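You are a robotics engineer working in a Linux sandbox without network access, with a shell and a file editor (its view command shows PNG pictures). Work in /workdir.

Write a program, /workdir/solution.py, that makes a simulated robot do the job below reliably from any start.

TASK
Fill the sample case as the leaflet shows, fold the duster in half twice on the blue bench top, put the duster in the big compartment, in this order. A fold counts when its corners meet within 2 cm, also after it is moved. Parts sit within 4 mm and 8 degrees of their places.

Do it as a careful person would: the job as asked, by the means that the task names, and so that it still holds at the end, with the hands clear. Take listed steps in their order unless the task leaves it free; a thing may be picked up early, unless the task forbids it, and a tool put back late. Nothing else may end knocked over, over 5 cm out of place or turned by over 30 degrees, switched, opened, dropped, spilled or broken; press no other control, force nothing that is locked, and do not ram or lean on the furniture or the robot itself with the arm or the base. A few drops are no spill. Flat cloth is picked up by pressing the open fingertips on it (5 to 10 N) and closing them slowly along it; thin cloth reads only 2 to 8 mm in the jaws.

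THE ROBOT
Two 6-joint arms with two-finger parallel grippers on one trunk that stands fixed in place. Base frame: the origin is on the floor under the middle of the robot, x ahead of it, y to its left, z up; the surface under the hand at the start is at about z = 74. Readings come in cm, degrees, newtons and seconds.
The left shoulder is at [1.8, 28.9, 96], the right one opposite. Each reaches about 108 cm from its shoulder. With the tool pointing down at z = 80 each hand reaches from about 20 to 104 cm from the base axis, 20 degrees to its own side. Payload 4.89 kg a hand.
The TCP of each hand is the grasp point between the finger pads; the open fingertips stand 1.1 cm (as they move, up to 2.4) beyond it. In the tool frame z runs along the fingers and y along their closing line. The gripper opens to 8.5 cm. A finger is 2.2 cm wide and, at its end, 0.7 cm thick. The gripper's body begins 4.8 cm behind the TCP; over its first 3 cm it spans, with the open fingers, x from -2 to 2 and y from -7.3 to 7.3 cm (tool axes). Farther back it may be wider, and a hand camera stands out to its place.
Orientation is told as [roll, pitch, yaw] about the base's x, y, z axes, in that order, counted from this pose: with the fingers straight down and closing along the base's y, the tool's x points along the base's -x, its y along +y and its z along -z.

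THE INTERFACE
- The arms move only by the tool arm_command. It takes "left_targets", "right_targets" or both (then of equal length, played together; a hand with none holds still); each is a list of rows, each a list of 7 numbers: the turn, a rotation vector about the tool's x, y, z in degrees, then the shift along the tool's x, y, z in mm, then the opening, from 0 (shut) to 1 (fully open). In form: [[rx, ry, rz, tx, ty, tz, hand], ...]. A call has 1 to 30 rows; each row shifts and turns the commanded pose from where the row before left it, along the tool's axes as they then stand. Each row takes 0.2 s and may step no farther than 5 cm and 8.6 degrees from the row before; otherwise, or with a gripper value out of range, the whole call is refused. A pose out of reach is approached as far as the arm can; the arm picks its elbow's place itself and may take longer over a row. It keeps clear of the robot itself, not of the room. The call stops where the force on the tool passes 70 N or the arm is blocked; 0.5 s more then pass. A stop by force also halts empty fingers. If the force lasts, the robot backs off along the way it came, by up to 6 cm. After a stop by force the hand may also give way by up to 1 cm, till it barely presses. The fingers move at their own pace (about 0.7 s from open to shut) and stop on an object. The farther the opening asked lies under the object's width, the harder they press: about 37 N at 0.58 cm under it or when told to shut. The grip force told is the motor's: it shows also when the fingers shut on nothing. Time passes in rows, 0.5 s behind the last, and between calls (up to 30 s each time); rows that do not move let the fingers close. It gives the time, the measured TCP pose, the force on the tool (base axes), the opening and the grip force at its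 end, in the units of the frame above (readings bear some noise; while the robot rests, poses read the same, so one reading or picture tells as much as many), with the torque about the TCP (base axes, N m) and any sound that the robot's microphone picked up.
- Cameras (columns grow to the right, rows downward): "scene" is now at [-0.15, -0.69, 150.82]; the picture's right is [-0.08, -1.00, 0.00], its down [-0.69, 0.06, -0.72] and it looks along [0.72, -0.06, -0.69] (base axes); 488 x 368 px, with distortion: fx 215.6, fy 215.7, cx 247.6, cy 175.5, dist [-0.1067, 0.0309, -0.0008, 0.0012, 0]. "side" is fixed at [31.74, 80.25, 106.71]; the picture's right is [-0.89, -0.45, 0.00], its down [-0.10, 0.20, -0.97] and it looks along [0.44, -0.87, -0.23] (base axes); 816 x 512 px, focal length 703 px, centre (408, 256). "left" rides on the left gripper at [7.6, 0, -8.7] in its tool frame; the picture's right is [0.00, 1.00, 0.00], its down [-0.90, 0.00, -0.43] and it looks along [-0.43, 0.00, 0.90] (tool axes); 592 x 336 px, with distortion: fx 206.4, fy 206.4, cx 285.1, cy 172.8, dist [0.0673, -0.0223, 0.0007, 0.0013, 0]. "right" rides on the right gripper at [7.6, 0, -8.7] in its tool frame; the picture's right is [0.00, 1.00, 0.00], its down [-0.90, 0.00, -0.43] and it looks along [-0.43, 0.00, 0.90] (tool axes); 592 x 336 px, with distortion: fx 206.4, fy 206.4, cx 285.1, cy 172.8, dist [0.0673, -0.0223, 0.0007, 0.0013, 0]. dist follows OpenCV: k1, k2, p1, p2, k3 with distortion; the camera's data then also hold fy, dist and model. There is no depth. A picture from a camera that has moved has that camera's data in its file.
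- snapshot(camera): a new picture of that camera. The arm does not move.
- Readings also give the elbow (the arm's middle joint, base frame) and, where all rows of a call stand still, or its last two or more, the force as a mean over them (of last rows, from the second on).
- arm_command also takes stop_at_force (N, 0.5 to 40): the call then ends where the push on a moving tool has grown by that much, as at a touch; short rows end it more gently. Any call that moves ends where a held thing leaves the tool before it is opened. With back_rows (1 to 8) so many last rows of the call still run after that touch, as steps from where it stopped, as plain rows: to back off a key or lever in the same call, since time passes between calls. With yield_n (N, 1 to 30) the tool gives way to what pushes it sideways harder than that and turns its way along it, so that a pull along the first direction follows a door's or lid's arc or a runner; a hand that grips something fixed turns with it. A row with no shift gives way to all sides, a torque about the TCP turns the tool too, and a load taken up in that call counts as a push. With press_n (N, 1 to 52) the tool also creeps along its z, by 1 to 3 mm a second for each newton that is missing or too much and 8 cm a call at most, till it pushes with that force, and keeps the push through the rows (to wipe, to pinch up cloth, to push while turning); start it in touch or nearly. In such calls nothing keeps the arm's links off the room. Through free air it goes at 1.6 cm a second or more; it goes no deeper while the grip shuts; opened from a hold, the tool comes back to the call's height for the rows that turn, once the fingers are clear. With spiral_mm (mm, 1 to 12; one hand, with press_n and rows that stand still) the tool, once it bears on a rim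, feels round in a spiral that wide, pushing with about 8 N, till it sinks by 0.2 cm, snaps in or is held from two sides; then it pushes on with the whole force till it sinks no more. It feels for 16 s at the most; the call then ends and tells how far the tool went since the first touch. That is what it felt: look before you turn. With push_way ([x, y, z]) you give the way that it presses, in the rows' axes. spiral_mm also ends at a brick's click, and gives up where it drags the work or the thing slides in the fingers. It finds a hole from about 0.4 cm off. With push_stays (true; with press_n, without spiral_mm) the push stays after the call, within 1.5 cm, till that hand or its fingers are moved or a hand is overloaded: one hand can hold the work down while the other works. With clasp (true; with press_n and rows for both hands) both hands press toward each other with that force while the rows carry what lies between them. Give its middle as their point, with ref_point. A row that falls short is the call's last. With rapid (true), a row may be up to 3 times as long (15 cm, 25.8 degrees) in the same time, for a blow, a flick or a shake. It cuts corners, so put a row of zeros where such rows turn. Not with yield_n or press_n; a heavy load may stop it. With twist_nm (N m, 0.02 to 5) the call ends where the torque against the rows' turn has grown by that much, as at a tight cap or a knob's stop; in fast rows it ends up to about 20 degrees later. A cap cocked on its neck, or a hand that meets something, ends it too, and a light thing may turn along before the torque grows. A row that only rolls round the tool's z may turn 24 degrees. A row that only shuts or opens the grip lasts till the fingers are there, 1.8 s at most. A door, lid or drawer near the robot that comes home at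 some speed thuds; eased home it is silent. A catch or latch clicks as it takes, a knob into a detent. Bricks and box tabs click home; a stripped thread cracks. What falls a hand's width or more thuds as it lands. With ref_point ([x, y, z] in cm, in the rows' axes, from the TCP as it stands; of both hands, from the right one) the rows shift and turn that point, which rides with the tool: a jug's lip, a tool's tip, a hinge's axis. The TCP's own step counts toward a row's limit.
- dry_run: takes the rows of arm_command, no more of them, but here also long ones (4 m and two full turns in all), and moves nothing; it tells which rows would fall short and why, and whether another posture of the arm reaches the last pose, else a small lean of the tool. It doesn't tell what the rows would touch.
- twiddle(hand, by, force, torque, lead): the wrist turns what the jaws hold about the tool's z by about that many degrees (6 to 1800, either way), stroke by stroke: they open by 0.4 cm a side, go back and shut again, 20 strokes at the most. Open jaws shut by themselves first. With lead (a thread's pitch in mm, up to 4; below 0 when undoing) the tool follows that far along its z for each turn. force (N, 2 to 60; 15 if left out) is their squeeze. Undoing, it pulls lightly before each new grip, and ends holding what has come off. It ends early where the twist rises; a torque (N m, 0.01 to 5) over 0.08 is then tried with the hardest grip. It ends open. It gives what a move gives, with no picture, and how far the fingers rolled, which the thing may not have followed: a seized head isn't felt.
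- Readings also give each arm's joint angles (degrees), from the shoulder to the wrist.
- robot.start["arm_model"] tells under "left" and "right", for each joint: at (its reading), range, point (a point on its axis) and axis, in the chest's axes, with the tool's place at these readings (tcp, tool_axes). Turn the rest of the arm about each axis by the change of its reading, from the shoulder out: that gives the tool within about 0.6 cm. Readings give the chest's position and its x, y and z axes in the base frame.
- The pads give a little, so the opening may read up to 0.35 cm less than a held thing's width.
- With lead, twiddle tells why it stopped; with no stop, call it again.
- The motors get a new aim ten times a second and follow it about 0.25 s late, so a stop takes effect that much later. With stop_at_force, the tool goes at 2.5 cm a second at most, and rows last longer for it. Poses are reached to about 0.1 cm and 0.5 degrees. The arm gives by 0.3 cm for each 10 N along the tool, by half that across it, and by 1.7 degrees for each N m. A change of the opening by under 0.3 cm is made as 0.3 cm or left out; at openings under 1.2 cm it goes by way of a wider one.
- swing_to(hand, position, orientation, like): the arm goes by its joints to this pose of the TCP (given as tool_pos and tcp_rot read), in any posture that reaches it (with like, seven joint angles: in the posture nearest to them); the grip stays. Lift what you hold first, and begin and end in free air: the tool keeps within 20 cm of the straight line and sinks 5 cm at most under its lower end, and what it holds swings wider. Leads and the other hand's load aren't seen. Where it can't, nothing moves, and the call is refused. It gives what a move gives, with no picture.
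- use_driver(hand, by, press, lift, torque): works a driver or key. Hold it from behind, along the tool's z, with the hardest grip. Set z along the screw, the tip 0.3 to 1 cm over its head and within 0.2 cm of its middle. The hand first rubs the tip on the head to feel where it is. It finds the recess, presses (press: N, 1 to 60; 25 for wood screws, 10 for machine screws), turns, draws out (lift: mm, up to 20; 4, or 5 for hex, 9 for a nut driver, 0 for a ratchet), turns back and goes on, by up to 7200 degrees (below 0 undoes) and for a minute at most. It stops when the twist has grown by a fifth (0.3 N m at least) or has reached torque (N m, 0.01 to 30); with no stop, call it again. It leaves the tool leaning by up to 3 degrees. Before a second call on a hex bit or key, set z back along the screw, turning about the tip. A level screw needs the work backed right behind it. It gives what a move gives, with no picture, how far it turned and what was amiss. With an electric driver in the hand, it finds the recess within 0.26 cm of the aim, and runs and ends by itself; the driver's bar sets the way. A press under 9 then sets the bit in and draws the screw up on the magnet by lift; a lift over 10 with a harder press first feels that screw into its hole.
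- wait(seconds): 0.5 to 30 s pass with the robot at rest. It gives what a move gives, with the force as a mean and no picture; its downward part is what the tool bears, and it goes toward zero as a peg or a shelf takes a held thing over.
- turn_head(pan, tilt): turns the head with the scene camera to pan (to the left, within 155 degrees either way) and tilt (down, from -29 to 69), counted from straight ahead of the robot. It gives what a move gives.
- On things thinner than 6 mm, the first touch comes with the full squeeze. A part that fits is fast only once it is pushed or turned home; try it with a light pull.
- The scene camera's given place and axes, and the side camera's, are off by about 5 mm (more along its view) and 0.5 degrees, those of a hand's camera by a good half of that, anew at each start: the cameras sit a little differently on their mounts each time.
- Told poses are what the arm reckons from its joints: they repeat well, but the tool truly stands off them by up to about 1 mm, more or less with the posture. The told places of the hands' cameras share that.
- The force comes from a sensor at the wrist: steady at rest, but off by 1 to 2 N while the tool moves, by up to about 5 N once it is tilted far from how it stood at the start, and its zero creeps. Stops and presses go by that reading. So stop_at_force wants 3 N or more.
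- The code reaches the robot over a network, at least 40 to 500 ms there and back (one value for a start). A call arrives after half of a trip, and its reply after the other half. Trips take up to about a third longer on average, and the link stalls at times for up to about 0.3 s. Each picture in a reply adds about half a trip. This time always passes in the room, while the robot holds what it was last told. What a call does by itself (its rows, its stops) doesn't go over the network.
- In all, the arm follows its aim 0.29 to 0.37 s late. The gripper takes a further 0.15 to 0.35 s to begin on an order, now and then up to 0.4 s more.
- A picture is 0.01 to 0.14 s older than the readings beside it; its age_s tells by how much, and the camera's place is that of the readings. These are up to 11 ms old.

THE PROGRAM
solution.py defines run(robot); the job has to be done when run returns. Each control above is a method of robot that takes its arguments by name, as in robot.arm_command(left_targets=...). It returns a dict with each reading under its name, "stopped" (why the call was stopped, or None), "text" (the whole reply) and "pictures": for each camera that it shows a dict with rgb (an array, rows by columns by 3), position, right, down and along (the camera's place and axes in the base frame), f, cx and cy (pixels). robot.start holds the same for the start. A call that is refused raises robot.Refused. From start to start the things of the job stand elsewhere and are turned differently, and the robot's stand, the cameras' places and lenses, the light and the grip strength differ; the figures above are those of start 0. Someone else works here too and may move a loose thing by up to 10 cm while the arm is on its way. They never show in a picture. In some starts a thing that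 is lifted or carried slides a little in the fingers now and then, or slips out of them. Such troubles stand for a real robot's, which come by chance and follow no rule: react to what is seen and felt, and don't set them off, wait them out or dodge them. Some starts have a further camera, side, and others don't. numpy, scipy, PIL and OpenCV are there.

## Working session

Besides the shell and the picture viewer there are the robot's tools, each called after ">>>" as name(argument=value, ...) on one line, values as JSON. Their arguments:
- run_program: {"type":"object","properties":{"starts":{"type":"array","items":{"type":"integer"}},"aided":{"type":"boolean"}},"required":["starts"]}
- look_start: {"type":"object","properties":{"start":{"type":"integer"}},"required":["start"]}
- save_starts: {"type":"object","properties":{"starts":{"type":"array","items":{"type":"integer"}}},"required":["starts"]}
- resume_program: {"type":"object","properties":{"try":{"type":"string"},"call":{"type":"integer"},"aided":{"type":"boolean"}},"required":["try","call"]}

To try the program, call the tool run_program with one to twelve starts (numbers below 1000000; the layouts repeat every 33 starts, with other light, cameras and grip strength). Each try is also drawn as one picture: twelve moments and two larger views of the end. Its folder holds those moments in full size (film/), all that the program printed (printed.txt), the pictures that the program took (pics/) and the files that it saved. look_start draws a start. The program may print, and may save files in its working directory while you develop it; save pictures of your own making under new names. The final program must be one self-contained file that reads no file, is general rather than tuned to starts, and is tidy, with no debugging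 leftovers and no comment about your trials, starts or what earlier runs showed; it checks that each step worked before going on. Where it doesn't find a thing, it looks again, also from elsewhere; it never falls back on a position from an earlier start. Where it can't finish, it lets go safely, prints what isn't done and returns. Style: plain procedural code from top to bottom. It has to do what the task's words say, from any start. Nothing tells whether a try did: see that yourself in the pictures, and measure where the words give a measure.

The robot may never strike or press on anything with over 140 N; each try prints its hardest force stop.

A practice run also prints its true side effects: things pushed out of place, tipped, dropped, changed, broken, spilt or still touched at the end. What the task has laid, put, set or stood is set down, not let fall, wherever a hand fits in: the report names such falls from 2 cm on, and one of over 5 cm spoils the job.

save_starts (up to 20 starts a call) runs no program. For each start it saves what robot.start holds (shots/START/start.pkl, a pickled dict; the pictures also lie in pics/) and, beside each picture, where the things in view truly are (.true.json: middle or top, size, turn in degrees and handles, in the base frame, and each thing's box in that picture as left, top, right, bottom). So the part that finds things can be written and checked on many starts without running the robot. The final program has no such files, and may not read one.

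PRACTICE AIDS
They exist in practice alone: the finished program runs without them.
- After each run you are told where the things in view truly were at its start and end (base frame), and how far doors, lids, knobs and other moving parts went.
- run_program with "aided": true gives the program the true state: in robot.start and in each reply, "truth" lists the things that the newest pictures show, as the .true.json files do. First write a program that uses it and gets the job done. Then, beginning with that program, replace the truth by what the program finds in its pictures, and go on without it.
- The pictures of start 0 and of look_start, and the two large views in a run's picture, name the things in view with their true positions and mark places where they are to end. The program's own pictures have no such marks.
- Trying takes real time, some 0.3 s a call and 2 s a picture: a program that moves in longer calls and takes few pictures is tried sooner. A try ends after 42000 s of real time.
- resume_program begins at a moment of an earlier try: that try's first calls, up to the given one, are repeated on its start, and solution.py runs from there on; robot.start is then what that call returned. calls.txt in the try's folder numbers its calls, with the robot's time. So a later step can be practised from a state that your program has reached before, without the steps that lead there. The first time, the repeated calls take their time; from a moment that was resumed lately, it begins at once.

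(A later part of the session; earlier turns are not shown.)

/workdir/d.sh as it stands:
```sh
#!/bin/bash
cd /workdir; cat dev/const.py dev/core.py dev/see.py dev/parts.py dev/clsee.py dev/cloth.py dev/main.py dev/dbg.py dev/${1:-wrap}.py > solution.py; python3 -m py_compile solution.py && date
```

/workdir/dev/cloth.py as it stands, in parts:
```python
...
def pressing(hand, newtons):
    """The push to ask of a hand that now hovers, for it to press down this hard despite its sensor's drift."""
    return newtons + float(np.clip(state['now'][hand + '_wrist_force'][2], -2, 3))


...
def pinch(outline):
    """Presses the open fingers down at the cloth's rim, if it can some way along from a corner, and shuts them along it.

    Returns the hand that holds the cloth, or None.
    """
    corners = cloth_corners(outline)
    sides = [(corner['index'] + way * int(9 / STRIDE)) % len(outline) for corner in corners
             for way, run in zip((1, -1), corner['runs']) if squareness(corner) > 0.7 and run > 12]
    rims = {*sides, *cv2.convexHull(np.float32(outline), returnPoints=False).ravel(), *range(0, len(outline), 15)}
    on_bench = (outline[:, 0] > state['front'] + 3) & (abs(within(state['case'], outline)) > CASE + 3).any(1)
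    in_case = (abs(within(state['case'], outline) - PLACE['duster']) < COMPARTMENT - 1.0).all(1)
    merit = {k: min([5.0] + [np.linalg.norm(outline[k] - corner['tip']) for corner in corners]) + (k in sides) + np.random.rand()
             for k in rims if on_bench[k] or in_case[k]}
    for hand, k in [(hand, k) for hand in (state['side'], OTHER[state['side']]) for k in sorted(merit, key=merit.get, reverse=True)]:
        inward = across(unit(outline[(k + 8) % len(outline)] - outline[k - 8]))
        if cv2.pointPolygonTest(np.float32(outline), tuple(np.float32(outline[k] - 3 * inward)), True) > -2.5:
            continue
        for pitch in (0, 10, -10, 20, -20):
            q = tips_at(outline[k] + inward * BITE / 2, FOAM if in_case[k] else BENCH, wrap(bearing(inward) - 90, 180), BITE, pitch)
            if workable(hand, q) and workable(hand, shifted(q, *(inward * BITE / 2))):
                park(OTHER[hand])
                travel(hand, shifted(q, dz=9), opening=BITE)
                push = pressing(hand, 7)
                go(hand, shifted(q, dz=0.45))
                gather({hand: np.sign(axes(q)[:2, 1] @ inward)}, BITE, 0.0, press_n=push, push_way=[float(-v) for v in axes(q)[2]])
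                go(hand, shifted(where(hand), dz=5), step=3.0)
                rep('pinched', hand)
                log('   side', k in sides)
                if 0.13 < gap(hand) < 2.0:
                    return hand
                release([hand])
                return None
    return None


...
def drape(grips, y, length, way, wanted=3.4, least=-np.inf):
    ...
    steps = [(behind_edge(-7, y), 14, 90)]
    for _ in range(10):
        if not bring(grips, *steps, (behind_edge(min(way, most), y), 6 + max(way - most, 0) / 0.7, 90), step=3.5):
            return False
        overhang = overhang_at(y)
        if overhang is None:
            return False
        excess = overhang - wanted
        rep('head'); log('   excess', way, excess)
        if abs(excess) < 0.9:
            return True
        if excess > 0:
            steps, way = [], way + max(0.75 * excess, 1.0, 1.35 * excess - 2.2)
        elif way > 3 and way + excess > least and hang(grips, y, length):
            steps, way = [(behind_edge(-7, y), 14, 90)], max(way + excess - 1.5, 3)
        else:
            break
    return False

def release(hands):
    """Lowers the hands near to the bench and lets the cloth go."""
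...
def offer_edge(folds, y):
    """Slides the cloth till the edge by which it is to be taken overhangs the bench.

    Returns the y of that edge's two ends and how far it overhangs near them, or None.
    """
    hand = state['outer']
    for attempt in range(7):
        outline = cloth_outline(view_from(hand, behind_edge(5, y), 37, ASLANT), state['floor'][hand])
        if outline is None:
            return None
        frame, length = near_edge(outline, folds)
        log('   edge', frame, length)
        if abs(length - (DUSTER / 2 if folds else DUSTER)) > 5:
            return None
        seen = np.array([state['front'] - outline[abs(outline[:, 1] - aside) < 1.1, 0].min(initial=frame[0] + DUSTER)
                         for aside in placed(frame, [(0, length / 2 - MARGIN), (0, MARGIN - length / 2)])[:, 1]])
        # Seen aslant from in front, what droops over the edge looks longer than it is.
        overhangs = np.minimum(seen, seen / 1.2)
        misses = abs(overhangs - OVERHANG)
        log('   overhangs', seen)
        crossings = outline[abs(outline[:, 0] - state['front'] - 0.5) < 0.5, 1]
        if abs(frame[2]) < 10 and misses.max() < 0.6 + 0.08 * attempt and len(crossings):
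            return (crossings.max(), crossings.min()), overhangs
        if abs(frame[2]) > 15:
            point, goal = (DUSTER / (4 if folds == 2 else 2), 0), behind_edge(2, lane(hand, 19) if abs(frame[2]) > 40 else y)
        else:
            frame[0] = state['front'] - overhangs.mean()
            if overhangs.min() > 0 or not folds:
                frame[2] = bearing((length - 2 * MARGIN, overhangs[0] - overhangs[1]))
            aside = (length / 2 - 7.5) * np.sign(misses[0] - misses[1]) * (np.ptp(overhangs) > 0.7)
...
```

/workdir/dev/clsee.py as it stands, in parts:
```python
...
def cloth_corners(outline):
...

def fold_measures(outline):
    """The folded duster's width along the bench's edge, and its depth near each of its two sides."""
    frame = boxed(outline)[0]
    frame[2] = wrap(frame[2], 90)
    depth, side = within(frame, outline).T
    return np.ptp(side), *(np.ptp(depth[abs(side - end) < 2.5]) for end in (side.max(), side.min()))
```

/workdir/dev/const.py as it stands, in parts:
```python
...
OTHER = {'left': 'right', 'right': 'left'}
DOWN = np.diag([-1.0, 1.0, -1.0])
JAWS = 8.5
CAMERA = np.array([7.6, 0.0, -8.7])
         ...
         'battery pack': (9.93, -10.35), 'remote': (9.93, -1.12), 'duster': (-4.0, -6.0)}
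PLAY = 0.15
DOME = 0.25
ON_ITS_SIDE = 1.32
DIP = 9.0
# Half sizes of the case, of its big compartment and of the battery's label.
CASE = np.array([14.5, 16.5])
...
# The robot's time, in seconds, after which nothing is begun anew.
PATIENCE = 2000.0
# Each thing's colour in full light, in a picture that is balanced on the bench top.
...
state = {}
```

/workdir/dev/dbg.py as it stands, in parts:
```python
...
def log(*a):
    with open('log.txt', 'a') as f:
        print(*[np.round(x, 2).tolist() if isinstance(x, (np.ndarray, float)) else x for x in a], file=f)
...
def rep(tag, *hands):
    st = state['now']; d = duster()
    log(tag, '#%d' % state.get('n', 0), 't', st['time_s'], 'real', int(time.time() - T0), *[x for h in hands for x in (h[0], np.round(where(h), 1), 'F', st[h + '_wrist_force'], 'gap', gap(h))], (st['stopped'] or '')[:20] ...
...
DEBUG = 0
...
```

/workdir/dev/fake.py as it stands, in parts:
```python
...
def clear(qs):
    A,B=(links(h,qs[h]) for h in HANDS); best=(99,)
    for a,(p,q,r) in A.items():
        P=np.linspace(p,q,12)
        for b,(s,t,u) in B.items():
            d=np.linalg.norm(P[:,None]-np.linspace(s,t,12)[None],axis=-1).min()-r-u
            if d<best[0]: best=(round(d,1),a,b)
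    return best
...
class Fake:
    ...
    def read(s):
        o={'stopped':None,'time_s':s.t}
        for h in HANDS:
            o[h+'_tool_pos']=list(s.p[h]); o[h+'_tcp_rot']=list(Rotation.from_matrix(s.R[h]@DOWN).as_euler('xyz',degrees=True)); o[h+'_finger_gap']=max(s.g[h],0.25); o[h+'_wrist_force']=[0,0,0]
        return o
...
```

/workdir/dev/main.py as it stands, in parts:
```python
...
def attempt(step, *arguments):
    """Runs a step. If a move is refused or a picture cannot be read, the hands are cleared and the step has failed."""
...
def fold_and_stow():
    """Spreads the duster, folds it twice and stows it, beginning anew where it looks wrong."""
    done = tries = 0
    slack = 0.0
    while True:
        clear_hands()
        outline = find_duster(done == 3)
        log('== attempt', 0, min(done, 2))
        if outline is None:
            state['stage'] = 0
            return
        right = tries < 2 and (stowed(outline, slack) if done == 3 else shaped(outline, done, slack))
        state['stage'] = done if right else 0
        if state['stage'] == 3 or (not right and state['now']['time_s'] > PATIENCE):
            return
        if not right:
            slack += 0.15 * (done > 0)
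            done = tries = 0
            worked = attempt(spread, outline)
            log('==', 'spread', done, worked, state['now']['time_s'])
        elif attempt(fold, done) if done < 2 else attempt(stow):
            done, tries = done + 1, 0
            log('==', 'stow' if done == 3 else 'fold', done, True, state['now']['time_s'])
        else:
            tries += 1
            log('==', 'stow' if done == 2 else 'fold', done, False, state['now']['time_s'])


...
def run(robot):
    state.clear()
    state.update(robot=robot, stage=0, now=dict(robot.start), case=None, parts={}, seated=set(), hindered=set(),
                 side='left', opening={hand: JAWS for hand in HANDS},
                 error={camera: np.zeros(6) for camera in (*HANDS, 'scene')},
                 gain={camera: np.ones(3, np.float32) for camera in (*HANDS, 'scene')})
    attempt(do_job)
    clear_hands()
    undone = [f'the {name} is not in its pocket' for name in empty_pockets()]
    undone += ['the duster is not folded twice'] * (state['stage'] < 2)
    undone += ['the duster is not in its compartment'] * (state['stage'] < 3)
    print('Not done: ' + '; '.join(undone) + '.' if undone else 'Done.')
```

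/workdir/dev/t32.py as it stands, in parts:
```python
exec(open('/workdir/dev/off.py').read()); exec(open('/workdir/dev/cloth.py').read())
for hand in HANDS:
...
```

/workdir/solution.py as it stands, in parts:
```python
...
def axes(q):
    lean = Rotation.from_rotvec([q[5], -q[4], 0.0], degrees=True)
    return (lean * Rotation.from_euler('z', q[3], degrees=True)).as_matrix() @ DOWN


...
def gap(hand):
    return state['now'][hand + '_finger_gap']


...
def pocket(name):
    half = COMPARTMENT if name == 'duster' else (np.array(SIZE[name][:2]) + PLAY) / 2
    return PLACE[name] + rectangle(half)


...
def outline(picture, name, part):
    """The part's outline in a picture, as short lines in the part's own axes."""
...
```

```bash
cd /workdir && for f in const cloth main clsee dbg; do cp dev/$f.py dev/${f}_v7.py; done && python3 - <<'E'
import re
def sub(f,a,b):
    s=open(f).read(); assert s.count(a)==1,(f,a,s.count(a)); open(f,'w').write(s.replace(a,b))
sub('dev/cloth.py',"""    Returns the hand that holds the cloth, or None.
    \"\"\"
    corners = cloth_corners(outline)
""","""    Keeps away from the places where it has just come up empty. Returns the hand that holds the cloth, or None.
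    \"\"\"
    corners, missed = cloth_corners(outline), state['missed']
""")
sub('dev/cloth.py',"""+ (k in sides) + np.random.rand()
             for k in rims if on_bench[k] or in_case[k]}""","""+ (k in sides) + np.random.rand()
             - 2 * sum(np.linalg.norm(outline[k] - place) < 6 for place in missed) for k in rims if on_bench[k] or in_case[k]}""")
sub('dev/cloth.py',"push = pressing(hand, 7)","push = pressing(hand, 9 if len(missed) % 2 else 7)")
sub('dev/cloth.py',"""                if 0.13 < gap(hand) < 2.0:
                    return hand
                release([hand])
""","""                if 0.13 < gap(hand) < 2.0:
                    missed.clear()
                    return hand
                missed.append(outline[k])
                release([hand])
""")
sub('dev/main.py',"side='left', opening=","side='left', missed=[], opening=")
sub('dev/main.py',"""            worked = attempt(spread, outline)
            log('==', 'spread', done, worked, state['now']['time_s'])
""","""            attempt(spread, outline)
            log('==', 'spread', done, state['now']['time_s'])
""")
sub('dev/const.py',"PATIENCE = 2000.0","PATIENCE = 2400.0")
sub('dev/cloth.py',"        rep('head'); log('   excess', way, excess)\n","        rep('head')\n        log('   excess', way, excess)\n")
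s=open('dev/clsee.py').read(); i=s.index('\n\ndef fold_measures')
open('dev/clsee.py','w').write(s[:i]); open('dev/dbg.py','a').write(s[i:])
E
cat > final.py <<'E'
import re,sys
src=''.join(open(f'/workdir/dev/{n}.py').read() for n in 'const core see parts clsee cloth main'.split())
out=''.join(l for l in src.splitlines(True) if not re.match(r'\s*(log|rep|fit)\(|\s*if DEBUG',l))
open(sys.argv[1] if len(sys.argv)>1 else '/workdir/solution.py','w').write(out)
E
python3 final.py tmp/final.py && python3 -m py_compile tmp/final.py && python3 chk.py tmp/final.py; grep -n "log(\|rep(\|DEBUG\|truth\|open(\|pickle\|__import__" tmp/final.py; grep -n "^#" tmp/final.py
```

```text
undefined set()
unused set()
longest line 136 lines 1571
5:# Lengths are in cm and angles in degrees, all in the base frame.
12:# The x and z of the upper front edge of the robot's trunk.
15:# The heights of the bench top, of the pockets' floor and of the foam.
17:# The heights of a held part's underside on its way and over its pocket.
19:# The parts in the leaflet's order: their width, length and height, and the middle of their pockets in the case's frame.
29:# Half sizes of the case, of its big compartment and of the battery's label.
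33:# The duster's side, the spacing of its outline's points, how much of it a pinch gathers, and how far it overhangs to be taken.
41:# The robot's time, in seconds, after which nothing is begun anew.
43:# Each thing's colour in full light, in a picture that is balanced on the bench top.
51:# ---------------------------------------------------------------- geometry
125:# ---------------------------------------------------------------- moving
242:# ---------------------------------------------------------------- seeing
392:# ---------------------------------------------------------------- the case
450:# ---------------------------------------------------------------- the parts
451:# A part's pose is the middle of its underside, the bearing of its length, and the rise of its front end in degrees.
594:# ---------------------------------------------------------------- surveying
665:# ---------------------------------------------------------------- filling the case
666:# A hold is the place of a held part in the tool's axes and the tool's pitch against the part.
967:# ---------------------------------------------------------------- seeing the duster
968:# A corner is a dict: its tip, the directions of its two edges, how far each runs straight, and its angle.
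1079:# ---------------------------------------------------------------- holding the duster
1080:# The duster is worked beside the case. It is taken by its faces where it overhangs the bench's front edge.
1081:# A swing is the angle by which the fingers point down, a slant that by which they point toward the other hand.
1082:# A grip is the fingertips' x and y in a frame that rides with the cloth, the slant, and the camera's side (1 is outward).
1306:# ---------------------------------------------------------------- spreading the duster
1372:# ---------------------------------------------------------------- folding and stowing the duster
1470:# ---------------------------------------------------------------- the job
```

```bash
cd /workdir && python3 - <<'E'
def sub(f,a,b):
    s=open(f).read(); assert s.count(a)==1,(f,a,s.count(a)); open(f,'w').write(s.replace(a,b))
sub('dev/const.py',"""PLAY = 0.15
DOME = 0.25
ON_ITS_SIDE = 1.32
DIP = 9.0
""","""# A pocket's play, the height of a stick's domed top, the opening above which a held stick lies on its side,
# and the tilt with which a part is dipped into its pocket.
PLAY, DOME, ON_ITS_SIDE, DIP = 0.15, 0.25, 1.32, 9.0
""")
sub('dev/const.py',"""# The duster's side, the spacing of its outline's points, how much of it a pinch gathers, and how far it overhangs to be taken.
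DUSTER = 30.0
STRIDE = 0.2
CELL = 0.12
BITE = 3.6
OVERHANG = 2.4
ASLANT = 35
MARGIN = 2.3
""","""# The duster's side, the spacing of its outline's points, and the cell of the plan view in which it is sought.
DUSTER, STRIDE, CELL = 30.0, 0.2, 0.12
# How much cloth a pinch gathers, how far an edge overhangs to be taken, and how far from its ends it is taken.
BITE, OVERHANG, MARGIN = 3.6, 2.4, 2.3
# The pitch of a hand whose camera looks at the bench's front edge.
ASLANT = 35
""")
sub('dev/const.py',"""DOWN = np.diag([-1.0, 1.0, -1.0])
""","""# The tool's axes with the fingers straight down, the widest opening, and the hand camera's place in the tool's axes.
DOWN = np.diag([-1.0, 1.0, -1.0])
""")
sub('dev/cloth.py',"for attempt in range(7):","for slides in range(7):")
sub('dev/cloth.py',"0.08 * attempt","0.08 * slides")
E
python3 final.py && python3 -m py_compile solution.py && python3 chk.py && sed -n 1,50p solution.py && tail -105 solution.py && cp solution.py tmp/final_a.py && md5sum solution.py
```

```text
undefined set()
unused set()
longest line 136 lines 1569
import cv2
import numpy as np
from scipy.spatial.transform import Rotation

# Lengths are in cm and angles in degrees, all in the base frame.
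HANDS = ('left', 'right')
SIDE = {'left': 1.0, 'right': -1.0}
OTHER = {'left': 'right', 'right': 'left'}
# The tool's axes with the fingers straight down, the widest opening, and the hand camera's place in the tool's axes.
DOWN = np.diag([-1.0, 1.0, -1.0])
JAWS = 8.5
CAMERA = np.array([7.6, 0.0, -8.7])
# The x and z of the upper front edge of the robot's trunk.
TRUNK = np.array([15.4, 80.0])

# The heights of the bench top, of the pockets' floor and of the foam.
BENCH, FLOOR, FOAM = 74.0, 74.5, 75.3
# The heights of a held part's underside on its way and over its pocket.
CARRY, HOVER = 78.5, 77.4
# The parts in the leaflet's order: their width, length and height, and the middle of their pockets in the case's frame.
STICKS = ('red', 'orange', 'yellow', 'green', 'blue', 'purple', 'pink', 'white')
PARTS = STICKS + ('battery pack', 'remote')
SIZE = {**{name: (1.2, 8.0, 1.5) for name in STICKS}, 'battery pack': (3.0, 5.0, 2.2), 'remote': (3.4, 8.0, 1.7)}
PLACE = {**{name: (3.272 * (k - 3.5), 10.4) for k, name in enumerate(STICKS)},
         'battery pack': (9.93, -10.35), 'remote': (9.93, -1.12), 'duster': (-4.0, -6.0)}
# A pocket's play, the height of a stick's domed top, the opening above which a held stick lies on its side,
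# and the tilt with which a part is dipped into its pocket.
PLAY, DOME, ON_ITS_SIDE, DIP = 0.15, 0.25, 1.32, 9.0
# Half sizes of the case, of its big compartment and of the battery's label.
CASE = np.array([14.5, 16.5])
COMPARTMENT = np.array([9.78, 9.8])
LABEL = np.array([1.75, 1.15])
# The duster's side, the spacing of its outline's points, and the cell of the plan view in which it is sought.
DUSTER, STRIDE, CELL = 30.0, 0.2, 0.12
# How much cloth a pinch gathers, how far an edge overhangs to be taken, and how far from its ends it is taken.
BITE, OVERHANG, MARGIN = 3.6, 2.4, 2.3
# The pitch of a hand whose camera looks at the bench's front edge.
ASLANT = 35
# The robot's time, in seconds, after which nothing is begun anew.
PATIENCE = 2400.0
# Each thing's colour in full light, in a picture that is balanced on the bench top.
COLOUR = {'red': (262, 69, 62), 'orange': (290, 170, 66), 'yellow': (284, 264, 82), 'green': (74, 220, 110),
          'blue': (69, 152, 275), 'purple': (183, 102, 252), 'pink': (292, 194, 254), 'white': (283, 285, 287),
          'bench': (100, 147, 200)}

state = {}


# ---------------------------------------------------------------- geometry

            and land(grips, insets, near, 0.2, 1.45))


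# ---------------------------------------------------------------- the job

def shaped(outline, folds, slack):
    """Whether the outline is that of the duster lying flat, or neatly folded this many times."""
    _, sides, share = boxed(outline)
    if not folds:
        return share * np.prod(sides) > 540 and faces_robot(outline)
    return abs(sides - (DUSTER / folds, DUSTER / 2)).max() < 0.9 + slack and share > 0.9 - slack / 10


def stowed(outline, slack):
    """Whether the outline is that of the folded duster, lying in the big compartment."""
    inside = abs(within(state['case'], outline) - PLACE['duster']) < COMPARTMENT + 0.5
    # Lying higher than the bench, it looks a little larger.
    return inside.all() and abs(boxed(outline)[1] / 1.03 - DUSTER / 2).max() < 1.1 + slack


def clear_hands():
    """Lays down whatever the hands hold, and parks them."""
    if 'front' in state:
        put_down()
    for hand in HANDS:
        if state['opening'][hand] == 0 and gap(hand) > 0.5:
            go(hand, at_height(where(hand), BENCH), step=0.5, stop_at_force=3.5)
            let_go(hand, gap(hand) + 1.6)
        park(hand)


def attempt(step, *arguments):
    """Runs a step. If a move is refused or a picture cannot be read, the hands are cleared and the step has failed."""
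    try:
        return step(*arguments)
    except (state['robot'].Refused, ValueError, IndexError, cv2.error) as trouble:
        print(f'{step.__name__} was broken off: {trouble}')
        clear_hands()
        return False


def fill_case():
    """Puts the parts in, in the leaflet's order."""
    for _ in range(3):
        for name in empty_pockets():
            for _ in range(8):
                part = find_part(name) if state['now']['time_s'] < PATIENCE else None
                if part is None:
                    break
                if attempt(put_in, name, part):
                    state['seated'].add(name)
                    break
        check_parts()
        if not empty_pockets():
            return


def fold_and_stow():
    """Spreads the duster, folds it twice and stows it, beginning anew where it looks wrong."""
    done = tries = 0
    slack = 0.0
    while True:
        clear_hands()
        outline = find_duster(done == 3)
        if outline is None:
            state['stage'] = 0
            return
        right = tries < 2 and (stowed(outline, slack) if done == 3 else shaped(outline, done, slack))
        state['stage'] = done if right else 0
        if state['stage'] == 3 or (not right and state['now']['time_s'] > PATIENCE):
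            return
        if not right:
            slack += 0.15 * (done > 0)
            done = tries = 0
            attempt(spread, outline)
        elif attempt(fold, done) if done < 2 else attempt(stow):
            done, tries = done + 1, 0
        else:
            tries += 1


def do_job():
    if not find_case():
        print('The sample case was not found.')
        return
    for hand in HANDS:
        calibrate(hand)
    fill_case()
    measure_bench()
    fold_and_stow()
    check_parts()


def run(robot):
    state.clear()
    state.update(robot=robot, stage=0, now=dict(robot.start), case=None, parts={}, seated=set(), hindered=set(),
                 side='left', missed=[], opening={hand: JAWS for hand in HANDS},
                 error={camera: np.zeros(6) for camera in (*HANDS, 'scene')},
                 gain={camera: np.ones(3, np.float32) for camera in (*HANDS, 'scene')})
    attempt(do_job)
    clear_hands()
    undone = [f'the {name} is not in its pocket' for name in empty_pockets()]
    undone += ['the duster is not folded twice'] * (state['stage'] < 2)
    undone += ['the duster is not in its compartment'] * (state['stage'] < 3)
    print('Not done: ' + '; '.join(undone) + '.' if undone else 'Done.')
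88490a74df73ac00801dde6b4346aabc  solution.py
```

>>> run_program(starts=[300,301,302,303,304,305,306,307,308,309,310,311])

```text
start 300: the program ran to its end; ended at 1045 s after 553 calls; force stops 0; side effects: none; picture: runs/024_start300/film.png
truly, at the start (base frame, cm): sample case middle [83.3, 12.6, 75.1], turned -93.0 degrees; neon sample middle [85.8, -15.9, 74.8], turned -173.0 degrees; neon sample middle [70.5, -18.9, 74.8], turned 154.0 degrees; neon sample middle [64.4, -6.1, 74.8], turned -92.0 degrees; neon sample middle [83.0, -24.7, 74.8], turned -101.0 degrees; neon sample middle [67.6, -30.8, 74.8], turned 65.0 degrees; neon sample middle [71.5, -39.5, 74.8], turned 4.0 degrees; neon sample middle [74.0, -8.4, 74.8], turned -96.0 degrees; neon sample middle [78.2, -28.4, 74.8], turned -88.0 degrees; remote middle [93.4, -17.0, 74.8], turned 14.0 degrees; battery pack middle [88.1, -32.9, 75.1], turned 134.0 degrees; duster middle [77.5, 35.8, 75.7], its own corners [[72.0, 44.6, 74.7], [77.5, 39.4, 74.1], [86.7, 32.3, 74.1], [81.7, 45.0, 74.3]], 25% lying open; blue bench top top [94.0, 20.0, 74.0], turned -90.0 degrees; big compartment top [77.5, 16.9, 74.5], turned -93.0 degrees
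truly, at the end (base frame, cm): sample case middle [82.8, 12.7, 75.1], turned -94.0 degrees; neon sample middle [93.9, 23.5, 75.3], turned -94.0 degrees; neon sample middle [93.7, 20.3, 75.3], turned -94.0 degrees; neon sample middle [93.5, 16.9, 75.3], turned -94.0 degrees; neon sample middle [93.2, 13.7, 75.3], turned -94.0 degrees; neon sample middle [93.0, 10.3, 75.3], turned 86.0 degrees; neon sample middle [92.8, 7.0, 75.3], turned 86.0 degrees; neon sample middle [92.6, 3.8, 75.3], turned -94.0 degrees; neon sample middle [92.4, 0.5, 75.3], turned -94.0 degrees; remote middle [80.9, 2.7, 75.3], turned -93.0 degrees; battery pack middle [71.6, 3.3, 75.6], turned 86.0 degrees; duster middle [76.3, 16.4, 75.1], its own corners [[69.2, 10.0, 76.3], [69.1, 10.1, 76.1], [69.4, 9.8, 75.6], [69.7, 10.8, 74.6]], 25% lying open; blue bench top top [94.0, 20.0, 74.0], turned -90.0 degrees; big compartment top [77.1, 17.0, 74.5], turned -94.0 degrees; marker middle [70.1, -79.8, 74.8], turned 5.0 degrees; torch middle [70.0, -87.0, 75.2], turned -6.0 degrees
Done.

start 301: the program ran to its end; ended at 1950 s after 1101 calls; force stops 0; side effects: none; picture: runs/024_start301/film.png
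truly, at the start (base frame, cm): sample case middle [79.9, 1.5, 75.1], turned 82.0 degrees; neon sample middle [79.0, -20.0, 74.8], turned -79.0 degrees; neon sample middle [65.3, -30.4, 74.8], turned -87.0 degrees; neon sample middle [72.6, -25.0, 74.8], turned 96.0 degrees; neon sample middle [77.4, -42.8, 74.8], turned -88.0 degrees; neon sample middle [64.5, -39.6, 74.8], turned -57.0 degrees; neon sample middle [73.6, -33.4, 74.8], turned 157.0 degrees; neon sample middle [95.9, -20.1, 74.8], turned 42.0 degrees; neon sample middle [63.5, -23.4, 74.8], turned 179.0 degrees; remote middle [86.8, -33.4, 74.8], turned -107.0 degrees; battery pack middle [103.0, -29.0, 75.1], turned -63.0 degrees; duster middle [77.2, 32.3, 75.7], its own corners [[69.1, 39.5, 75.6], [76.3, 36.0, 74.1], [87.4, 28.3, 74.6], [77.7, 42.0, 74.1]], 27% lying open; blue bench top top [94.0, 10.0, 74.0], turned -90.0 degrees; big compartment top [85.3, -3.3, 74.5], turned 82.0 degrees
truly, at the end (base frame, cm): sample case middle [79.7, 1.5, 75.1], turned 82.0 degrees; neon sample middle [67.8, -8.5, 75.3], turned -98.0 degrees; neon sample middle [68.2, -5.3, 75.3], turned -98.0 degrees; neon sample middle [68.6, -1.9, 75.3], turned 82.0 degrees; neon sample middle [69.1, 1.2, 75.3], turned -97.0 degrees; neon sample middle [69.5, 4.5, 75.3], turned -98.0 degrees; neon sample middle [70.0, 7.8, 75.3], turned 82.0 degrees; neon sample middle [70.4, 11.1, 75.3], turned 82.0 degrees; neon sample middle [71.0, 14.4, 75.3], turned 82.0 degrees; remote middle [82.2, 11.2, 75.3], turned -98.0 degrees; battery pack middle [91.3, 10.0, 75.6], turned -98.0 degrees; duster middle [84.6, -3.6, 75.0], its own corners [[76.7, -8.9, 76.5], [78.5, -8.3, 74.7], [76.6, -9.4, 75.3], [76.4, -8.7, 75.5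]], 26% lying open; blue bench top top [94.0, 10.0, 74.0], turned -90.0 degrees; big compartment top [85.1, -3.3, 74.5], turned 82.0 degrees
Done.

start 302: the program ran to its end; ended at 681 s after 383 calls; force stops 0; side effects: none; picture: runs/024_start302/film.png
truly, at the start (base frame, cm): sample case middle [78.0, 2.9, 75.1], turned -86.0 degrees; neon sample middle [71.9, -24.4, 74.8], turned -72.0 degrees; neon sample middle [88.1, -46.5, 74.8], turned -58.0 degrees; neon sample middle [63.5, -20.4, 74.8], turned -156.0 degrees; neon sample middle [76.8, -29.8, 74.8], turned -72.0 degrees; neon sample middle [64.2, -30.9, 74.8], turned -163.0 degrees; neon sample middle [79.2, -35.8, 74.8], turned 69.0 degrees; neon sample middle [87.9, -28.6, 74.8], turned -64.0 degrees; neon sample middle [67.3, -48.2, 74.8], turned -146.0 degrees; remote middle [87.2, -18.5, 74.8], turned 50.0 degrees; battery pack middle [95.8, -25.3, 75.1], turned -92.0 degrees; duster middle [83.7, 26.8, 76.1], its own corners [[78.2, 35.7, 74.2], [83.5, 29.1, 74.1], [92.3, 24.3, 74.1], [81.3, 33.5, 76.3]], 20% lying open; blue bench top top [94.0, 10.0, 74.0], turned -90.0 degrees; big compartment top [71.7, 6.4, 74.5], turned -86.0 degrees
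truly, at the end (base frame, cm): sample case middle [77.7, 2.9, 75.1], turned -85.0 degrees; neon sample middle [87.2, 15.1, 75.3], turned -85.0 degrees; neon sample middle [87.4, 11.9, 75.3], turned -85.0 degrees; neon sample middle [87.7, 8.6, 75.3], turned -85.0 degrees; neon sample middle [87.9, 5.3, 75.3], turned -86.0 degrees; neon sample middle [88.2, 2.0, 75.3], turned -85.0 degrees; neon sample middle [88.4, -1.2, 75.3], turned 94.0 degrees; neon sample middle [88.7, -4.5, 75.3], turned -85.0 degrees; neon sample middle [89.0, -7.9, 75.3], turned -86.0 degrees; remote middle [77.3, -7.2, 75.3], turned 95.0 degrees; battery pack middle [68.0, -7.9, 75.6], turned -85.0 degrees; duster middle [70.8, 6.1, 74.9], its own corners [[64.1, -1.5, 74.6], [64.7, -1.2, 75.5], [64.2, -1.3, 75.0], [64.3, -1.2, 74.8]], 26% lying open; blue bench top top [94.0, 10.0, 74.0], turned -90.0 degrees; big compartment top [71.4, 6.4, 74.5], turned -85.0 degrees
Done.

start 303: the program ran to its end; ended at 706 s after 418 calls; force stops 0; side effects: none; picture: runs/024_start303/film.png
truly, at the start (base frame, cm): sample case middle [79.7, 0.2, 75.1], turned -98.0 degrees; neon sample middle [70.3, -44.2, 74.8], turned -16.0 degrees; neon sample middle [88.5, -40.1, 74.8], turned -172.0 degrees; neon sample middle [67.4, -20.3, 74.8], turned -95.0 degrees; neon sample middle [74.8, -28.1, 74.8], turned -2.0 degrees; neon sample middle [62.9, -40.2, 74.8], turned -39.0 degrees; neon sample middle [61.9, -27.8, 74.8], turned 156.0 degrees; neon sample middle [88.8, -25.1, 74.8], turned 128.0 degrees; neon sample middle [67.7, -31.2, 74.8], turned 163.0 degrees; remote middle [77.8, -42.4, 74.8], turned -135.0 degrees; battery pack middle [98.5, -20.8, 75.1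], turned -133.0 degrees; duster middle [84.2, 28.3, 76.4], its own corners [[79.2, 38.2, 75.2], [83.5, 30.0, 74.1], [92.1, 28.2, 74.1], [80.4, 35.7, 76.0]], 20% lying open; blue bench top top [94.0, 10.0, 74.0], turned -90.0 degrees; big compartment top [74.3, 5.0, 74.5], turned -98.0 degrees
truly, at the end (base frame, cm): sample case middle [78.9, 0.3, 75.1], turned -99.0 degrees; neon sample middle [90.9, 10.1, 75.3], turned -99.0 degrees; neon sample middle [90.4, 6.9, 75.3], turned -99.0 degrees; neon sample middle [89.9, 3.7, 75.3], turned -99.0 degrees; neon sample middle [89.4, 0.4, 75.3], turned -98.0 degrees; neon sample middle [88.9, -2.9, 75.3], turned -98.0 degrees; neon sample middle [88.4, -6.1, 75.3], turned 82.0 degrees; neon sample middle [87.9, -9.4, 75.3], turned 81.0 degrees; neon sample middle [87.5, -12.7, 75.3], turned 81.0 degrees; remote middle [76.2, -9.4, 75.3], turned -99.0 degrees; battery pack middle [67.1, -8.1, 75.6], turned -98.0 degrees; duster middle [73.1, 5.1, 75.0], its own corners [[65.0, -0.8, 75.5], [65.2, -0.9, 74.9], [65.0, -0.8, 74.7], [65.5, -0.9, 74.6]], 26% lying open; blue bench top top [94.0, 10.0, 74.0], turned -90.0 degrees; big compartment top [73.6, 5.1, 74.5], turned -99.0 degrees
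Done.

start 304: the program ran to its end; ended at 685 s after 404 calls; force stops 0; side effects: none; picture: runs/024_start304/film.png
truly, at the start (base frame, cm): sample case middle [80.0, -8.9, 75.1], turned 107.0 degrees; neon sample middle [96.4, -42.1, 74.8], turned -30.0 degrees; neon sample middle [62.4, -32.9, 74.8], turned 162.0 degrees; neon sample middle [88.6, -55.9, 74.8], turned 107.0 degrees; neon sample middle [70.6, -40.1, 74.8], turned -109.0 degrees; neon sample middle [79.7, -45.7, 74.8], turned -98.0 degrees; neon sample middle [89.6, -41.1, 74.8], turned -164.0 degrees; neon sample middle [78.7, -52.9, 74.8], turned 11.0 degrees; neon sample middle [68.1, -55.3, 74.8], turned -171.0 degrees; remote middle [81.8, -35.6, 74.8], turned -4.0 degrees; battery pack middle [69.9, -46.4, 75.1], turned -44.0 degrees; duster middle [81.5, 26.1, 75.7], its own corners [[75.8, 35.1, 76.0], [80.5, 27.7, 74.1], [90.8, 21.5, 74.7], [82.2, 34.7, 74.1]], 24% lying open; blue bench top top [94.0, 0.0, 74.0], turned -90.0 degrees; big compartment top [86.9, -11.0, 74.5], turned 107.0 degrees
truly, at the end (base frame, cm): sample case middle [79.8, -9.0, 75.1], turned 107.0 degrees; neon sample middle [73.3, -23.0, 75.3], turned -72.0 degrees; neon sample middle [72.2, -19.9, 75.3], turned 108.0 degrees; neon sample middle [71.3, -16.8, 75.3], turned 107.0 degrees; neon sample middle [70.4, -13.5, 75.3], turned -73.0 degrees; neon sample middle [69.3, -10.4, 75.3], turned -73.0 degrees; neon sample middle [68.4, -7.2, 75.3], turned -73.0 degrees; neon sample middle [67.5, -4.1, 75.3], turned 107.0 degrees; neon sample middle [66.5, -1.0, 75.3], turned -73.0 degrees; remote middle [78.0, 0.9, 75.3], turned 107.0 degrees; battery pack middle [86.8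, 3.6, 75.6], turned -73.0 degrees; duster middle [86.3, -11.4, 75.1], its own corners [[81.7, -19.9, 74.8], [81.6, -19.9, 74.6], [82.3, -20.2, 74.9], [82.0, -20.0, 74.9]], 25% lying open; blue bench top top [94.0, 0.0, 74.0], turned -90.0 degrees; big compartment top [86.7, -11.0, 74.5], turned 107.0 degrees
Done.

start 305: the program ran to its end; ended at 834 s after 491 calls; force stops 0; side effects: none; picture: runs/024_start305/film.png
truly, at the start (base frame, cm): sample case middle [79.2, -2.4, 75.1], turned 7.0 degrees; neon sample middle [71.1, -49.6, 74.8], turned -83.0 degrees; neon sample middle [67.8, -36.2, 74.8], turned 76.0 degrees; neon sample middle [68.9, -26.3, 74.8], turned -85.0 degrees; neon sample middle [84.6, -30.9, 74.8], turned 6.0 degrees; neon sample middle [72.0, -41.1, 74.8], turned -102.0 degrees; neon sample middle [92.9, -46.0, 74.8], turned -71.0 degrees; neon sample middle [83.0, -42.5, 74.8], turned 57.0 degrees; neon sample middle [77.6, -32.8, 74.8], turned -113.0 degrees; remote middle [92.5, -25.5, 74.8], turned 105.0 degrees; battery pack middle [83.9, -50.3, 75.1], turned 43.0 degrees; duster middle [79.2, 26.8, 75.8], its own corners [[70.8, 33.6, 75.2], [78.2, 31.3, 74.1], [86.0, 28.4, 74.1], [72.0, 32.2, 75.5]], 19% lying open; blue bench top top [94.0, 5.0, 74.0], turned -90.0 degrees; big compartment top [76.0, -8.9, 74.5], turned 7.0 degrees
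truly, at the end (base frame, cm): sample case middle [79.2, -2.5, 75.1], turned 7.0 degrees; neon sample middle [66.4, 6.4, 75.3], turned 7.0 degrees; neon sample middle [69.7, 6.7, 75.3], turned -173.0 degrees; neon sample middle [73.0, 7.2, 75.3], turned 7.0 degrees; neon sample middle [76.2, 7.6, 75.3], turned -173.0 degrees; neon sample middle [79.5, 8.1, 75.3], turned 7.0 degrees; neon sample middle [82.8, 8.4, 75.3], turned 7.0 degrees; neon sample middle [86.1, 8.8, 75.3], turned -173.0 degrees; neon sample middle [89.3, 9.4, 75.3], turned -173.0 degrees; remote middle [89.2, -2.5, 75.3], turned -173.0 degrees; battery pack middle [90.4, -11.7, 75.6], turned -173.0 degrees; duster middle [75.6, -9.4, 74.9], its own corners [[69.3, -17.0, 74.6], [69.5, -17.0, 75.2], [69.3, -17.1, 75.0], [69.4, -16.9, 74.8]], 26% lying open; blue bench top top [94.0, 5.0, 74.0], turned -90.0 degrees; big compartment top [76.0, -8.9, 74.5], turned 7.0 degrees
Done.

start 306: the program ran to its end; ended at 662 s after 374 calls; force stops 0; side effects: none; picture: runs/024_start306/film.png
truly, at the start (base frame, cm): sample case middle [82.2, 0.7, 75.1], turned -91.0 degrees; neon sample middle [75.7, -24.8, 74.8], turned 7.0 degrees; neon sample middle [66.3, -45.3, 74.8], turned 176.0 degrees; neon sample middle [75.2, -40.6, 74.8], turned -144.0 degrees; neon sample middle [61.9, -50.4, 74.8], turned 179.0 degrees; neon sample middle [80.1, -49.2, 74.8], turned 79.0 degrees; neon sample middle [65.2, -24.2, 74.8], turned 57.0 degrees; neon sample middle [94.0, -47.8, 74.8], turned 108.0 degrees; neon sample middle [67.5, -32.6, 74.8], turned -106.0 degrees; remote middle [96.4, -31.5, 74.8], turned 67.0 degrees; battery pack middle [88.5, -19.8, 75.1],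 turned -175.0 degrees; duster middle [82.9, 25.2, 75.7], its own corners [[76.9, 32.6, 76.3], [81.6, 28.3, 74.1], [95.3, 20.2, 74.1], [80.9, 33.0, 76.2]], 27% lying open; blue bench top top [94.0, 5.0, 74.0], turned -90.0 degrees; big compartment top [76.2, 4.8, 74.5], turned -91.0 degrees
truly, at the end (base frame, cm): sample case middle [81.9, 0.7, 75.1], turned -90.0 degrees; neon sample middle [92.3, 12.1, 75.3], turned 90.0 degrees; neon sample middle [92.3, 8.9, 75.3], turned -90.0 degrees; neon sample middle [92.2, 5.5, 75.3], turned -91.0 degrees; neon sample middle [92.2, 2.3, 75.3], turned -91.0 degrees; neon sample middle [92.2, -1.0, 75.3], turned 90.0 degrees; neon sample middle [92.2, -4.4, 75.3], turned 89.0 degrees; neon sample middle [92.1, -7.7, 75.3], turned 89.0 degrees; neon sample middle [92.1, -10.9, 75.3], turned -90.0 degrees; remote middle [80.6, -9.3, 75.3], turned 89.0 degrees; battery pack middle [71.2, -9.2, 75.6], turned 90.0 degrees; duster middle [75.4, 4.8, 74.9], its own corners [[68.4, -2.1, 75.1], [68.8, -2.2, 75.2], [68.3, -2.4, 74.6], [68.4, -2.2, 74.9]], 26% lying open; blue bench top top [94.0, 5.0, 74.0], turned -90.0 degrees; big compartment top [75.9, 4.7, 74.5], turned -90.0 degrees
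Done.

start 307: the program ran to its end; ended at 911 s after 501 calls; force stops 0; side effects: none; picture: runs/024_start307/film.png
truly, at the start (base frame, cm): sample case middle [86.1, -5.6, 75.1], turned -87.0 degrees; neon sample middle [81.1, -37.0, 74.8], turned 3.0 degrees; neon sample middle [74.5, -29.3, 74.8], turned 143.0 degrees; neon sample middle [105.0, -43.7, 74.8], turned 102.0 degrees; neon sample middle [80.2, -46.9, 74.8], turned 172.0 degrees; neon sample middle [96.2, -49.7, 74.8], turned -110.0 degrees; neon sample middle [86.3, -38.8, 74.8], turned -169.0 degrees; neon sample middle [86.7, -26.7, 74.8], turned -49.0 degrees; neon sample middle [68.8, -43.1, 74.8], turned -159.0 degrees; remote middle [96.3, -30.4, 74.8], turned -8.0 degrees; battery pack middle [88.8, -55.8, 75.1], turned 116.0 degrees; duster middle [87.9, 20.2, 75.7], its own corners [[81.9, 27.6, 76.3], [86.6, 23.4, 74.1], [100.3, 15.3, 74.1], [85.9, 28.0, 76.2]], 27% lying open; blue bench top top [99.0, 0.0, 74.0], turned -90.0 degrees; big compartment top [80.0, -1.9, 74.5], turned -87.0 degrees
truly, at the end (base frame, cm): sample case middle [85.6, -5.6, 75.1], turned -87.0 degrees; neon sample middle [95.3, 6.3, 75.3], turned -87.0 degrees; neon sample middle [95.5, 3.1, 75.3], turned -87.0 degrees; neon sample middle [95.6, -0.2, 75.3], turned 92.0 degrees; neon sample middle [95.8, -3.5, 75.3], turned -88.0 degrees; neon sample middle [95.9, -6.8, 75.3], turned -87.0 degrees; neon sample middle [96.1, -10.1, 75.3], turned -87.0 degrees; neon sample middle [96.3, -13.4, 75.3], turned -88.0 degrees; neon sample middle [96.4, -16.7, 75.3], turned -87.0 degrees; remote middle [84.8, -15.8, 75.3], turned -87.0 degrees; battery pack middle [75.5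, -16.2, 75.6], turned 93.0 degrees; duster middle [78.9, -2.1, 74.9], its own corners [[72.0, -9.2, 74.9], [72.1, -9.2, 74.8], [72.1, -9.5, 74.6], [72.3, -8.8, 75.6]], 27% lying open; blue bench top top [99.0, 0.0, 74.0], turned -90.0 degrees; big compartment top [79.4, -1.9, 74.5], turned -87.0 degrees
Done.

start 308: the program ran to its end; ended at 722 s after 418 calls; force stops 0; side effects: none; picture: runs/024_start308/film.png
truly, at the start (base frame, cm): sample case middle [76.8, 5.5, 75.1], turned -90.0 degrees; neon sample middle [80.1, -19.1, 74.8], turned -175.0 degrees; neon sample middle [87.6, -22.1, 74.8], turned -32.0 degrees; neon sample middle [64.1, -35.9, 74.8], turned 61.0 degrees; neon sample middle [72.5, -24.2, 74.8], turned -100.0 degrees; neon sample middle [73.6, -39.1, 74.8], turned -120.0 degrees; neon sample middle [66.2, -19.1, 74.8], turned 100.0 degrees; neon sample middle [94.8, -13.8, 74.8], turned 100.0 degrees; neon sample middle [78.5, -31.3, 74.8], turned 35.0 degrees; remote middle [94.8, -27.0, 74.8], turned 177.0 degrees; battery pack middle [96.3, -38.7, 75.1], turned 47.0 degrees; duster middle [77.9, 31.1, 76.1], its own corners [[69.9, 38.3, 75.4], [77.5, 35.4, 74.1], [86.6, 32.5, 74.4], [71.0, 37.0, 76.4]], 21% lying open; blue bench top top [94.0, 15.0, 74.0], turned -90.0 degrees; big compartment top [70.8, 9.5, 74.5], turned -90.0 degrees
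truly, at the end (base frame, cm): sample case middle [76.2, 5.4, 75.1], turned -90.0 degrees; neon sample middle [86.6, 16.8, 75.3], turned -90.0 degrees; neon sample middle [86.6, 13.6, 75.3], turned -91.0 degrees; neon sample middle [86.6, 10.3, 75.3], turned 90.0 degrees; neon sample middle [86.6, 7.0, 75.3], turned -91.0 degrees; neon sample middle [86.5, 3.8, 75.3], turned -91.0 degrees; neon sample middle [86.5, 0.4, 75.3], turned 89.0 degrees; neon sample middle [86.5, -2.9, 75.3], turned 89.0 degrees; neon sample middle [86.6, -6.2, 75.3], turned 90.0 degrees; remote middle [74.9, -4.5, 75.3], turned 90.0 degrees; battery pack middle [65.6, -4.5, 75.6], turned 90.0 degrees; duster middle [69.7, 9.7, 74.9], its own corners [[62.7, 16.9, 75.3], [62.9, 16.4, 74.8], [62.7, 16.7, 74.6], [63.4, 17.0, 75.4]], 26% lying open; blue bench top top [94.0, 15.0, 74.0], turned -90.0 degrees; big compartment top [70.2, 9.4, 74.5], turned -90.0 degrees; marker middle [70.1, -84.8, 74.8], turned 5.0 degrees
Done.

start 309: the program ran to its end; ended at 1683 s after 894 calls; force stops 0; side effects: none; picture: runs/024_start309/film.png
truly, at the start (base frame, cm): sample case middle [81.0, 3.3, 75.1], turned -5.0 degrees; neon sample middle [66.9, -18.8, 74.8], turned 92.0 degrees; neon sample middle [66.0, -45.5, 74.8], turned -161.0 degrees; neon sample middle [66.3, -33.3, 74.8], turned -6.0 degrees; neon sample middle [85.7, -41.5, 74.8], turned -104.0 degrees; neon sample middle [75.1, -32.1, 74.8], turned 142.0 degrees; neon sample middle [86.1, -31.4, 74.8], turned 66.0 degrees; neon sample middle [97.5, -21.1, 74.8], turned -3.0 degrees; neon sample middle [64.1, -24.6, 74.8], turned -104.0 degrees; remote middle [75.0, -43.0, 74.8], turned 41.0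 degrees; battery pack middle [82.7, -21.9, 75.1], turned -33.0 degrees; duster middle [86.8, 34.9, 75.6], its own corners [[79.2, 43.0, 74.3], [85.4, 37.3, 74.1], [95.7, 32.3, 74.1], [89.3, 44.6, 74.1]], 28% lying open; blue bench top top [94.0, 10.0, 74.0], turned -90.0 degrees; big compartment top [76.5, -2.3, 74.5], turned -5.0 degrees
truly, at the end (base frame, cm): sample case middle [80.9, 3.3, 75.1], turned -5.0 degrees; neon sample middle [70.4, 14.6, 75.3], turned 175.0 degrees; neon sample middle [73.7, 14.4, 75.3], turned -5.0 degrees; neon sample middle [76.9, 14.0, 75.3], turned 175.0 degrees; neon sample middle [80.2, 13.8, 75.3], turned -5.0 degrees; neon sample middle [83.5, 13.4, 75.3], turned 175.0 degrees; neon sample middle [86.8, 13.2, 75.3], turned -5.0 degrees; neon sample middle [90.0, 12.9, 75.3], turned -5.0 degrees; neon sample middle [93.3, 12.8, 75.3], turned 175.0 degrees; remote middle [90.8, 1.2, 75.3], turned 175.0 degrees; battery pack middle [89.9, -8.1, 75.6], turned -5.0 degrees; duster middle [76.0, -2.7, 75.0], its own corners [[68.4, -9.0, 74.8], [68.5, -9.0, 74.6], [68.7, -8.6, 75.5], [68.4, -8.7, 75.5]], 26% lying open; blue bench top top [94.0, 10.0, 74.0], turned -90.0 degrees; big compartment top [76.4, -2.3, 74.5], turned -5.0 degrees
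Done.

start 310: the program ran to its end; ended at 783 s after 424 calls; force stops 0; side effects: none; picture: runs/024_start310/film.png
truly, at the start (base frame, cm): sample case middle [83.1, 4.8, 75.1], turned -89.0 degrees; neon sample middle [61.7, -14.7, 74.8], turned -5.0 degrees; neon sample middle [67.7, -40.2, 74.8], turned -130.0 degrees; neon sample middle [76.8, -31.7, 74.8], turned -6.0 degrees; neon sample middle [84.3, -22.2, 74.8], turned 167.0 degrees; neon sample middle [76.3, -20.9, 74.8], turned 92.0 degrees; neon sample middle [87.1, -39.2, 74.8], turned 1.0 degrees; neon sample middle [81.4, -47.1, 74.8], turned -78.0 degrees; neon sample middle [69.6, -27.6, 74.8], turned 36.0 degrees; remote middle [92.3, -20.0, 74.8], turned -121.0 degrees; battery pack middle [97.5, -44.9, 75.1], turned 129.0 degrees; duster middle [82.2, 26.4, 76.3], its own corners [[74.0, 30.4, 76.2], [81.8, 26.7, 74.1], [90.7, 27.0, 74.1], [77.5, 32.1, 75.2]], 20% lying open; blue bench top top [94.0, 10.0, 74.0], turned -90.0 degrees; big compartment top [77.0, 8.6, 74.5], turned -89.0 degrees
truly, at the end (base frame, cm): sample case middle [82.7, 4.7, 75.1], turned -89.0 degrees; neon sample middle [92.8, 16.5, 75.3], turned 91.0 degrees; neon sample middle [92.9, 13.1, 75.3], turned 91.0 degrees; neon sample middle [93.0, 9.9, 75.3], turned -89.0 degrees; neon sample middle [93.0, 6.6, 75.3], turned 91.0 degrees; neon sample middle [93.0, 3.2, 75.3], turned 91.0 degrees; neon sample middle [93.1, -0.1, 75.3], turned 91.0 degrees; neon sample middle [93.2, -3.3, 75.3], turned -89.0 degrees; neon sample middle [93.2, -6.7, 75.3], turned 91.0 degrees; remote middle [81.6, -5.3, 75.3], turned -89.0 degrees; battery pack middle [72.3, -5.4, 75.6], turned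 91.0 degrees; duster middle [76.0, 8.5, 74.9], its own corners [[68.8, 1.6, 74.7], [68.9, 1.8, 74.8], [69.3, 1.4, 76.1], [69.2, 1.4, 74.6]], 24% lying open; blue bench top top [94.0, 10.0, 74.0], turned -90.0 degrees; big compartment top [76.6, 8.6, 74.5], turned -89.0 degrees; marker middle [70.1, -89.8, 74.8], turned 5.0 degrees
Done.

start 311: the program ran to its end; ended at 794 s after 418 calls; force stops 0; side effects: none; picture: runs/024_start311/film.png
truly, at the start (base frame, cm): sample case middle [79.6, 16.0, 75.1], turned -91.0 degrees; neon sample middle [68.1, -21.0, 74.8], turned 80.0 degrees; neon sample middle [81.4, -23.7, 74.8], turned 95.0 degrees; neon sample middle [78.5, -31.9, 74.8], turned -130.0 degrees; neon sample middle [77.8, -4.1, 74.8], turned 87.0 degrees; neon sample middle [67.0, -33.6, 74.8], turned -16.0 degrees; neon sample middle [60.5, -23.8, 74.8], turned 22.0 degrees; neon sample middle [76.9, -11.5, 74.8], turned 67.0 degrees; neon sample middle [85.8, -12.4, 74.8], turned -7.0 degrees; remote middle [95.0, -8.9, 74.8], turned 167.0 degrees; battery pack middle [105.1, -22.6, 75.1], turned 75.0 degrees; duster middle [82.9, 40.2, 75.7], its own corners [[76.9, 47.6, 76.3], [81.6, 43.3, 74.1], [95.3, 35.2, 74.1], [80.9, 48.0, 76.2]], 27% lying open; blue bench top top [94.0, 20.0, 74.0], turned -90.0 degrees; big compartment top [73.7, 20.1, 74.5], turned -91.0 degrees
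truly, at the end (base frame, cm): sample case middle [79.5, 16.0, 75.1], turned -91.0 degrees; neon sample middle [90.0, 27.4, 75.3], turned 90.0 degrees; neon sample middle [90.0, 24.1, 75.3], turned 89.0 degrees; neon sample middle [89.9, 20.8, 75.3], turned -91.0 degrees; neon sample middle [89.9, 17.6, 75.3], turned 89.0 degrees; neon sample middle [89.8, 14.2, 75.3], turned 90.0 degrees; neon sample middle [89.8, 11.0, 75.3], turned 89.0 degrees; neon sample middle [89.7, 7.7, 75.3], turned 89.0 degrees; neon sample middle [89.6, 4.3, 75.3], turned -91.0 degrees; remote middle [78.1, 6.1, 75.3], turned 89.0 degrees; battery pack middle [68.8, 6.1, 75.6], turned 89.0 degrees; duster middle [72.7, 20.4, 75.0], its own corners [[65.7, 27.6, 74.6], [66.7, 27.3, 75.3], [65.5, 27.3, 74.8], [66.1, 27.5, 74.8]], 26% lying open; blue bench top top [94.0, 20.0, 74.0], turned -90.0 degrees; big compartment top [73.5, 20.1, 74.5], turned -91.0 degrees; marker middle [70.1, -79.8, 74.8], turned 5.0 degrees; torch middle [70.0, -87.0, 75.2], turned -6.0 degrees
Done.
```

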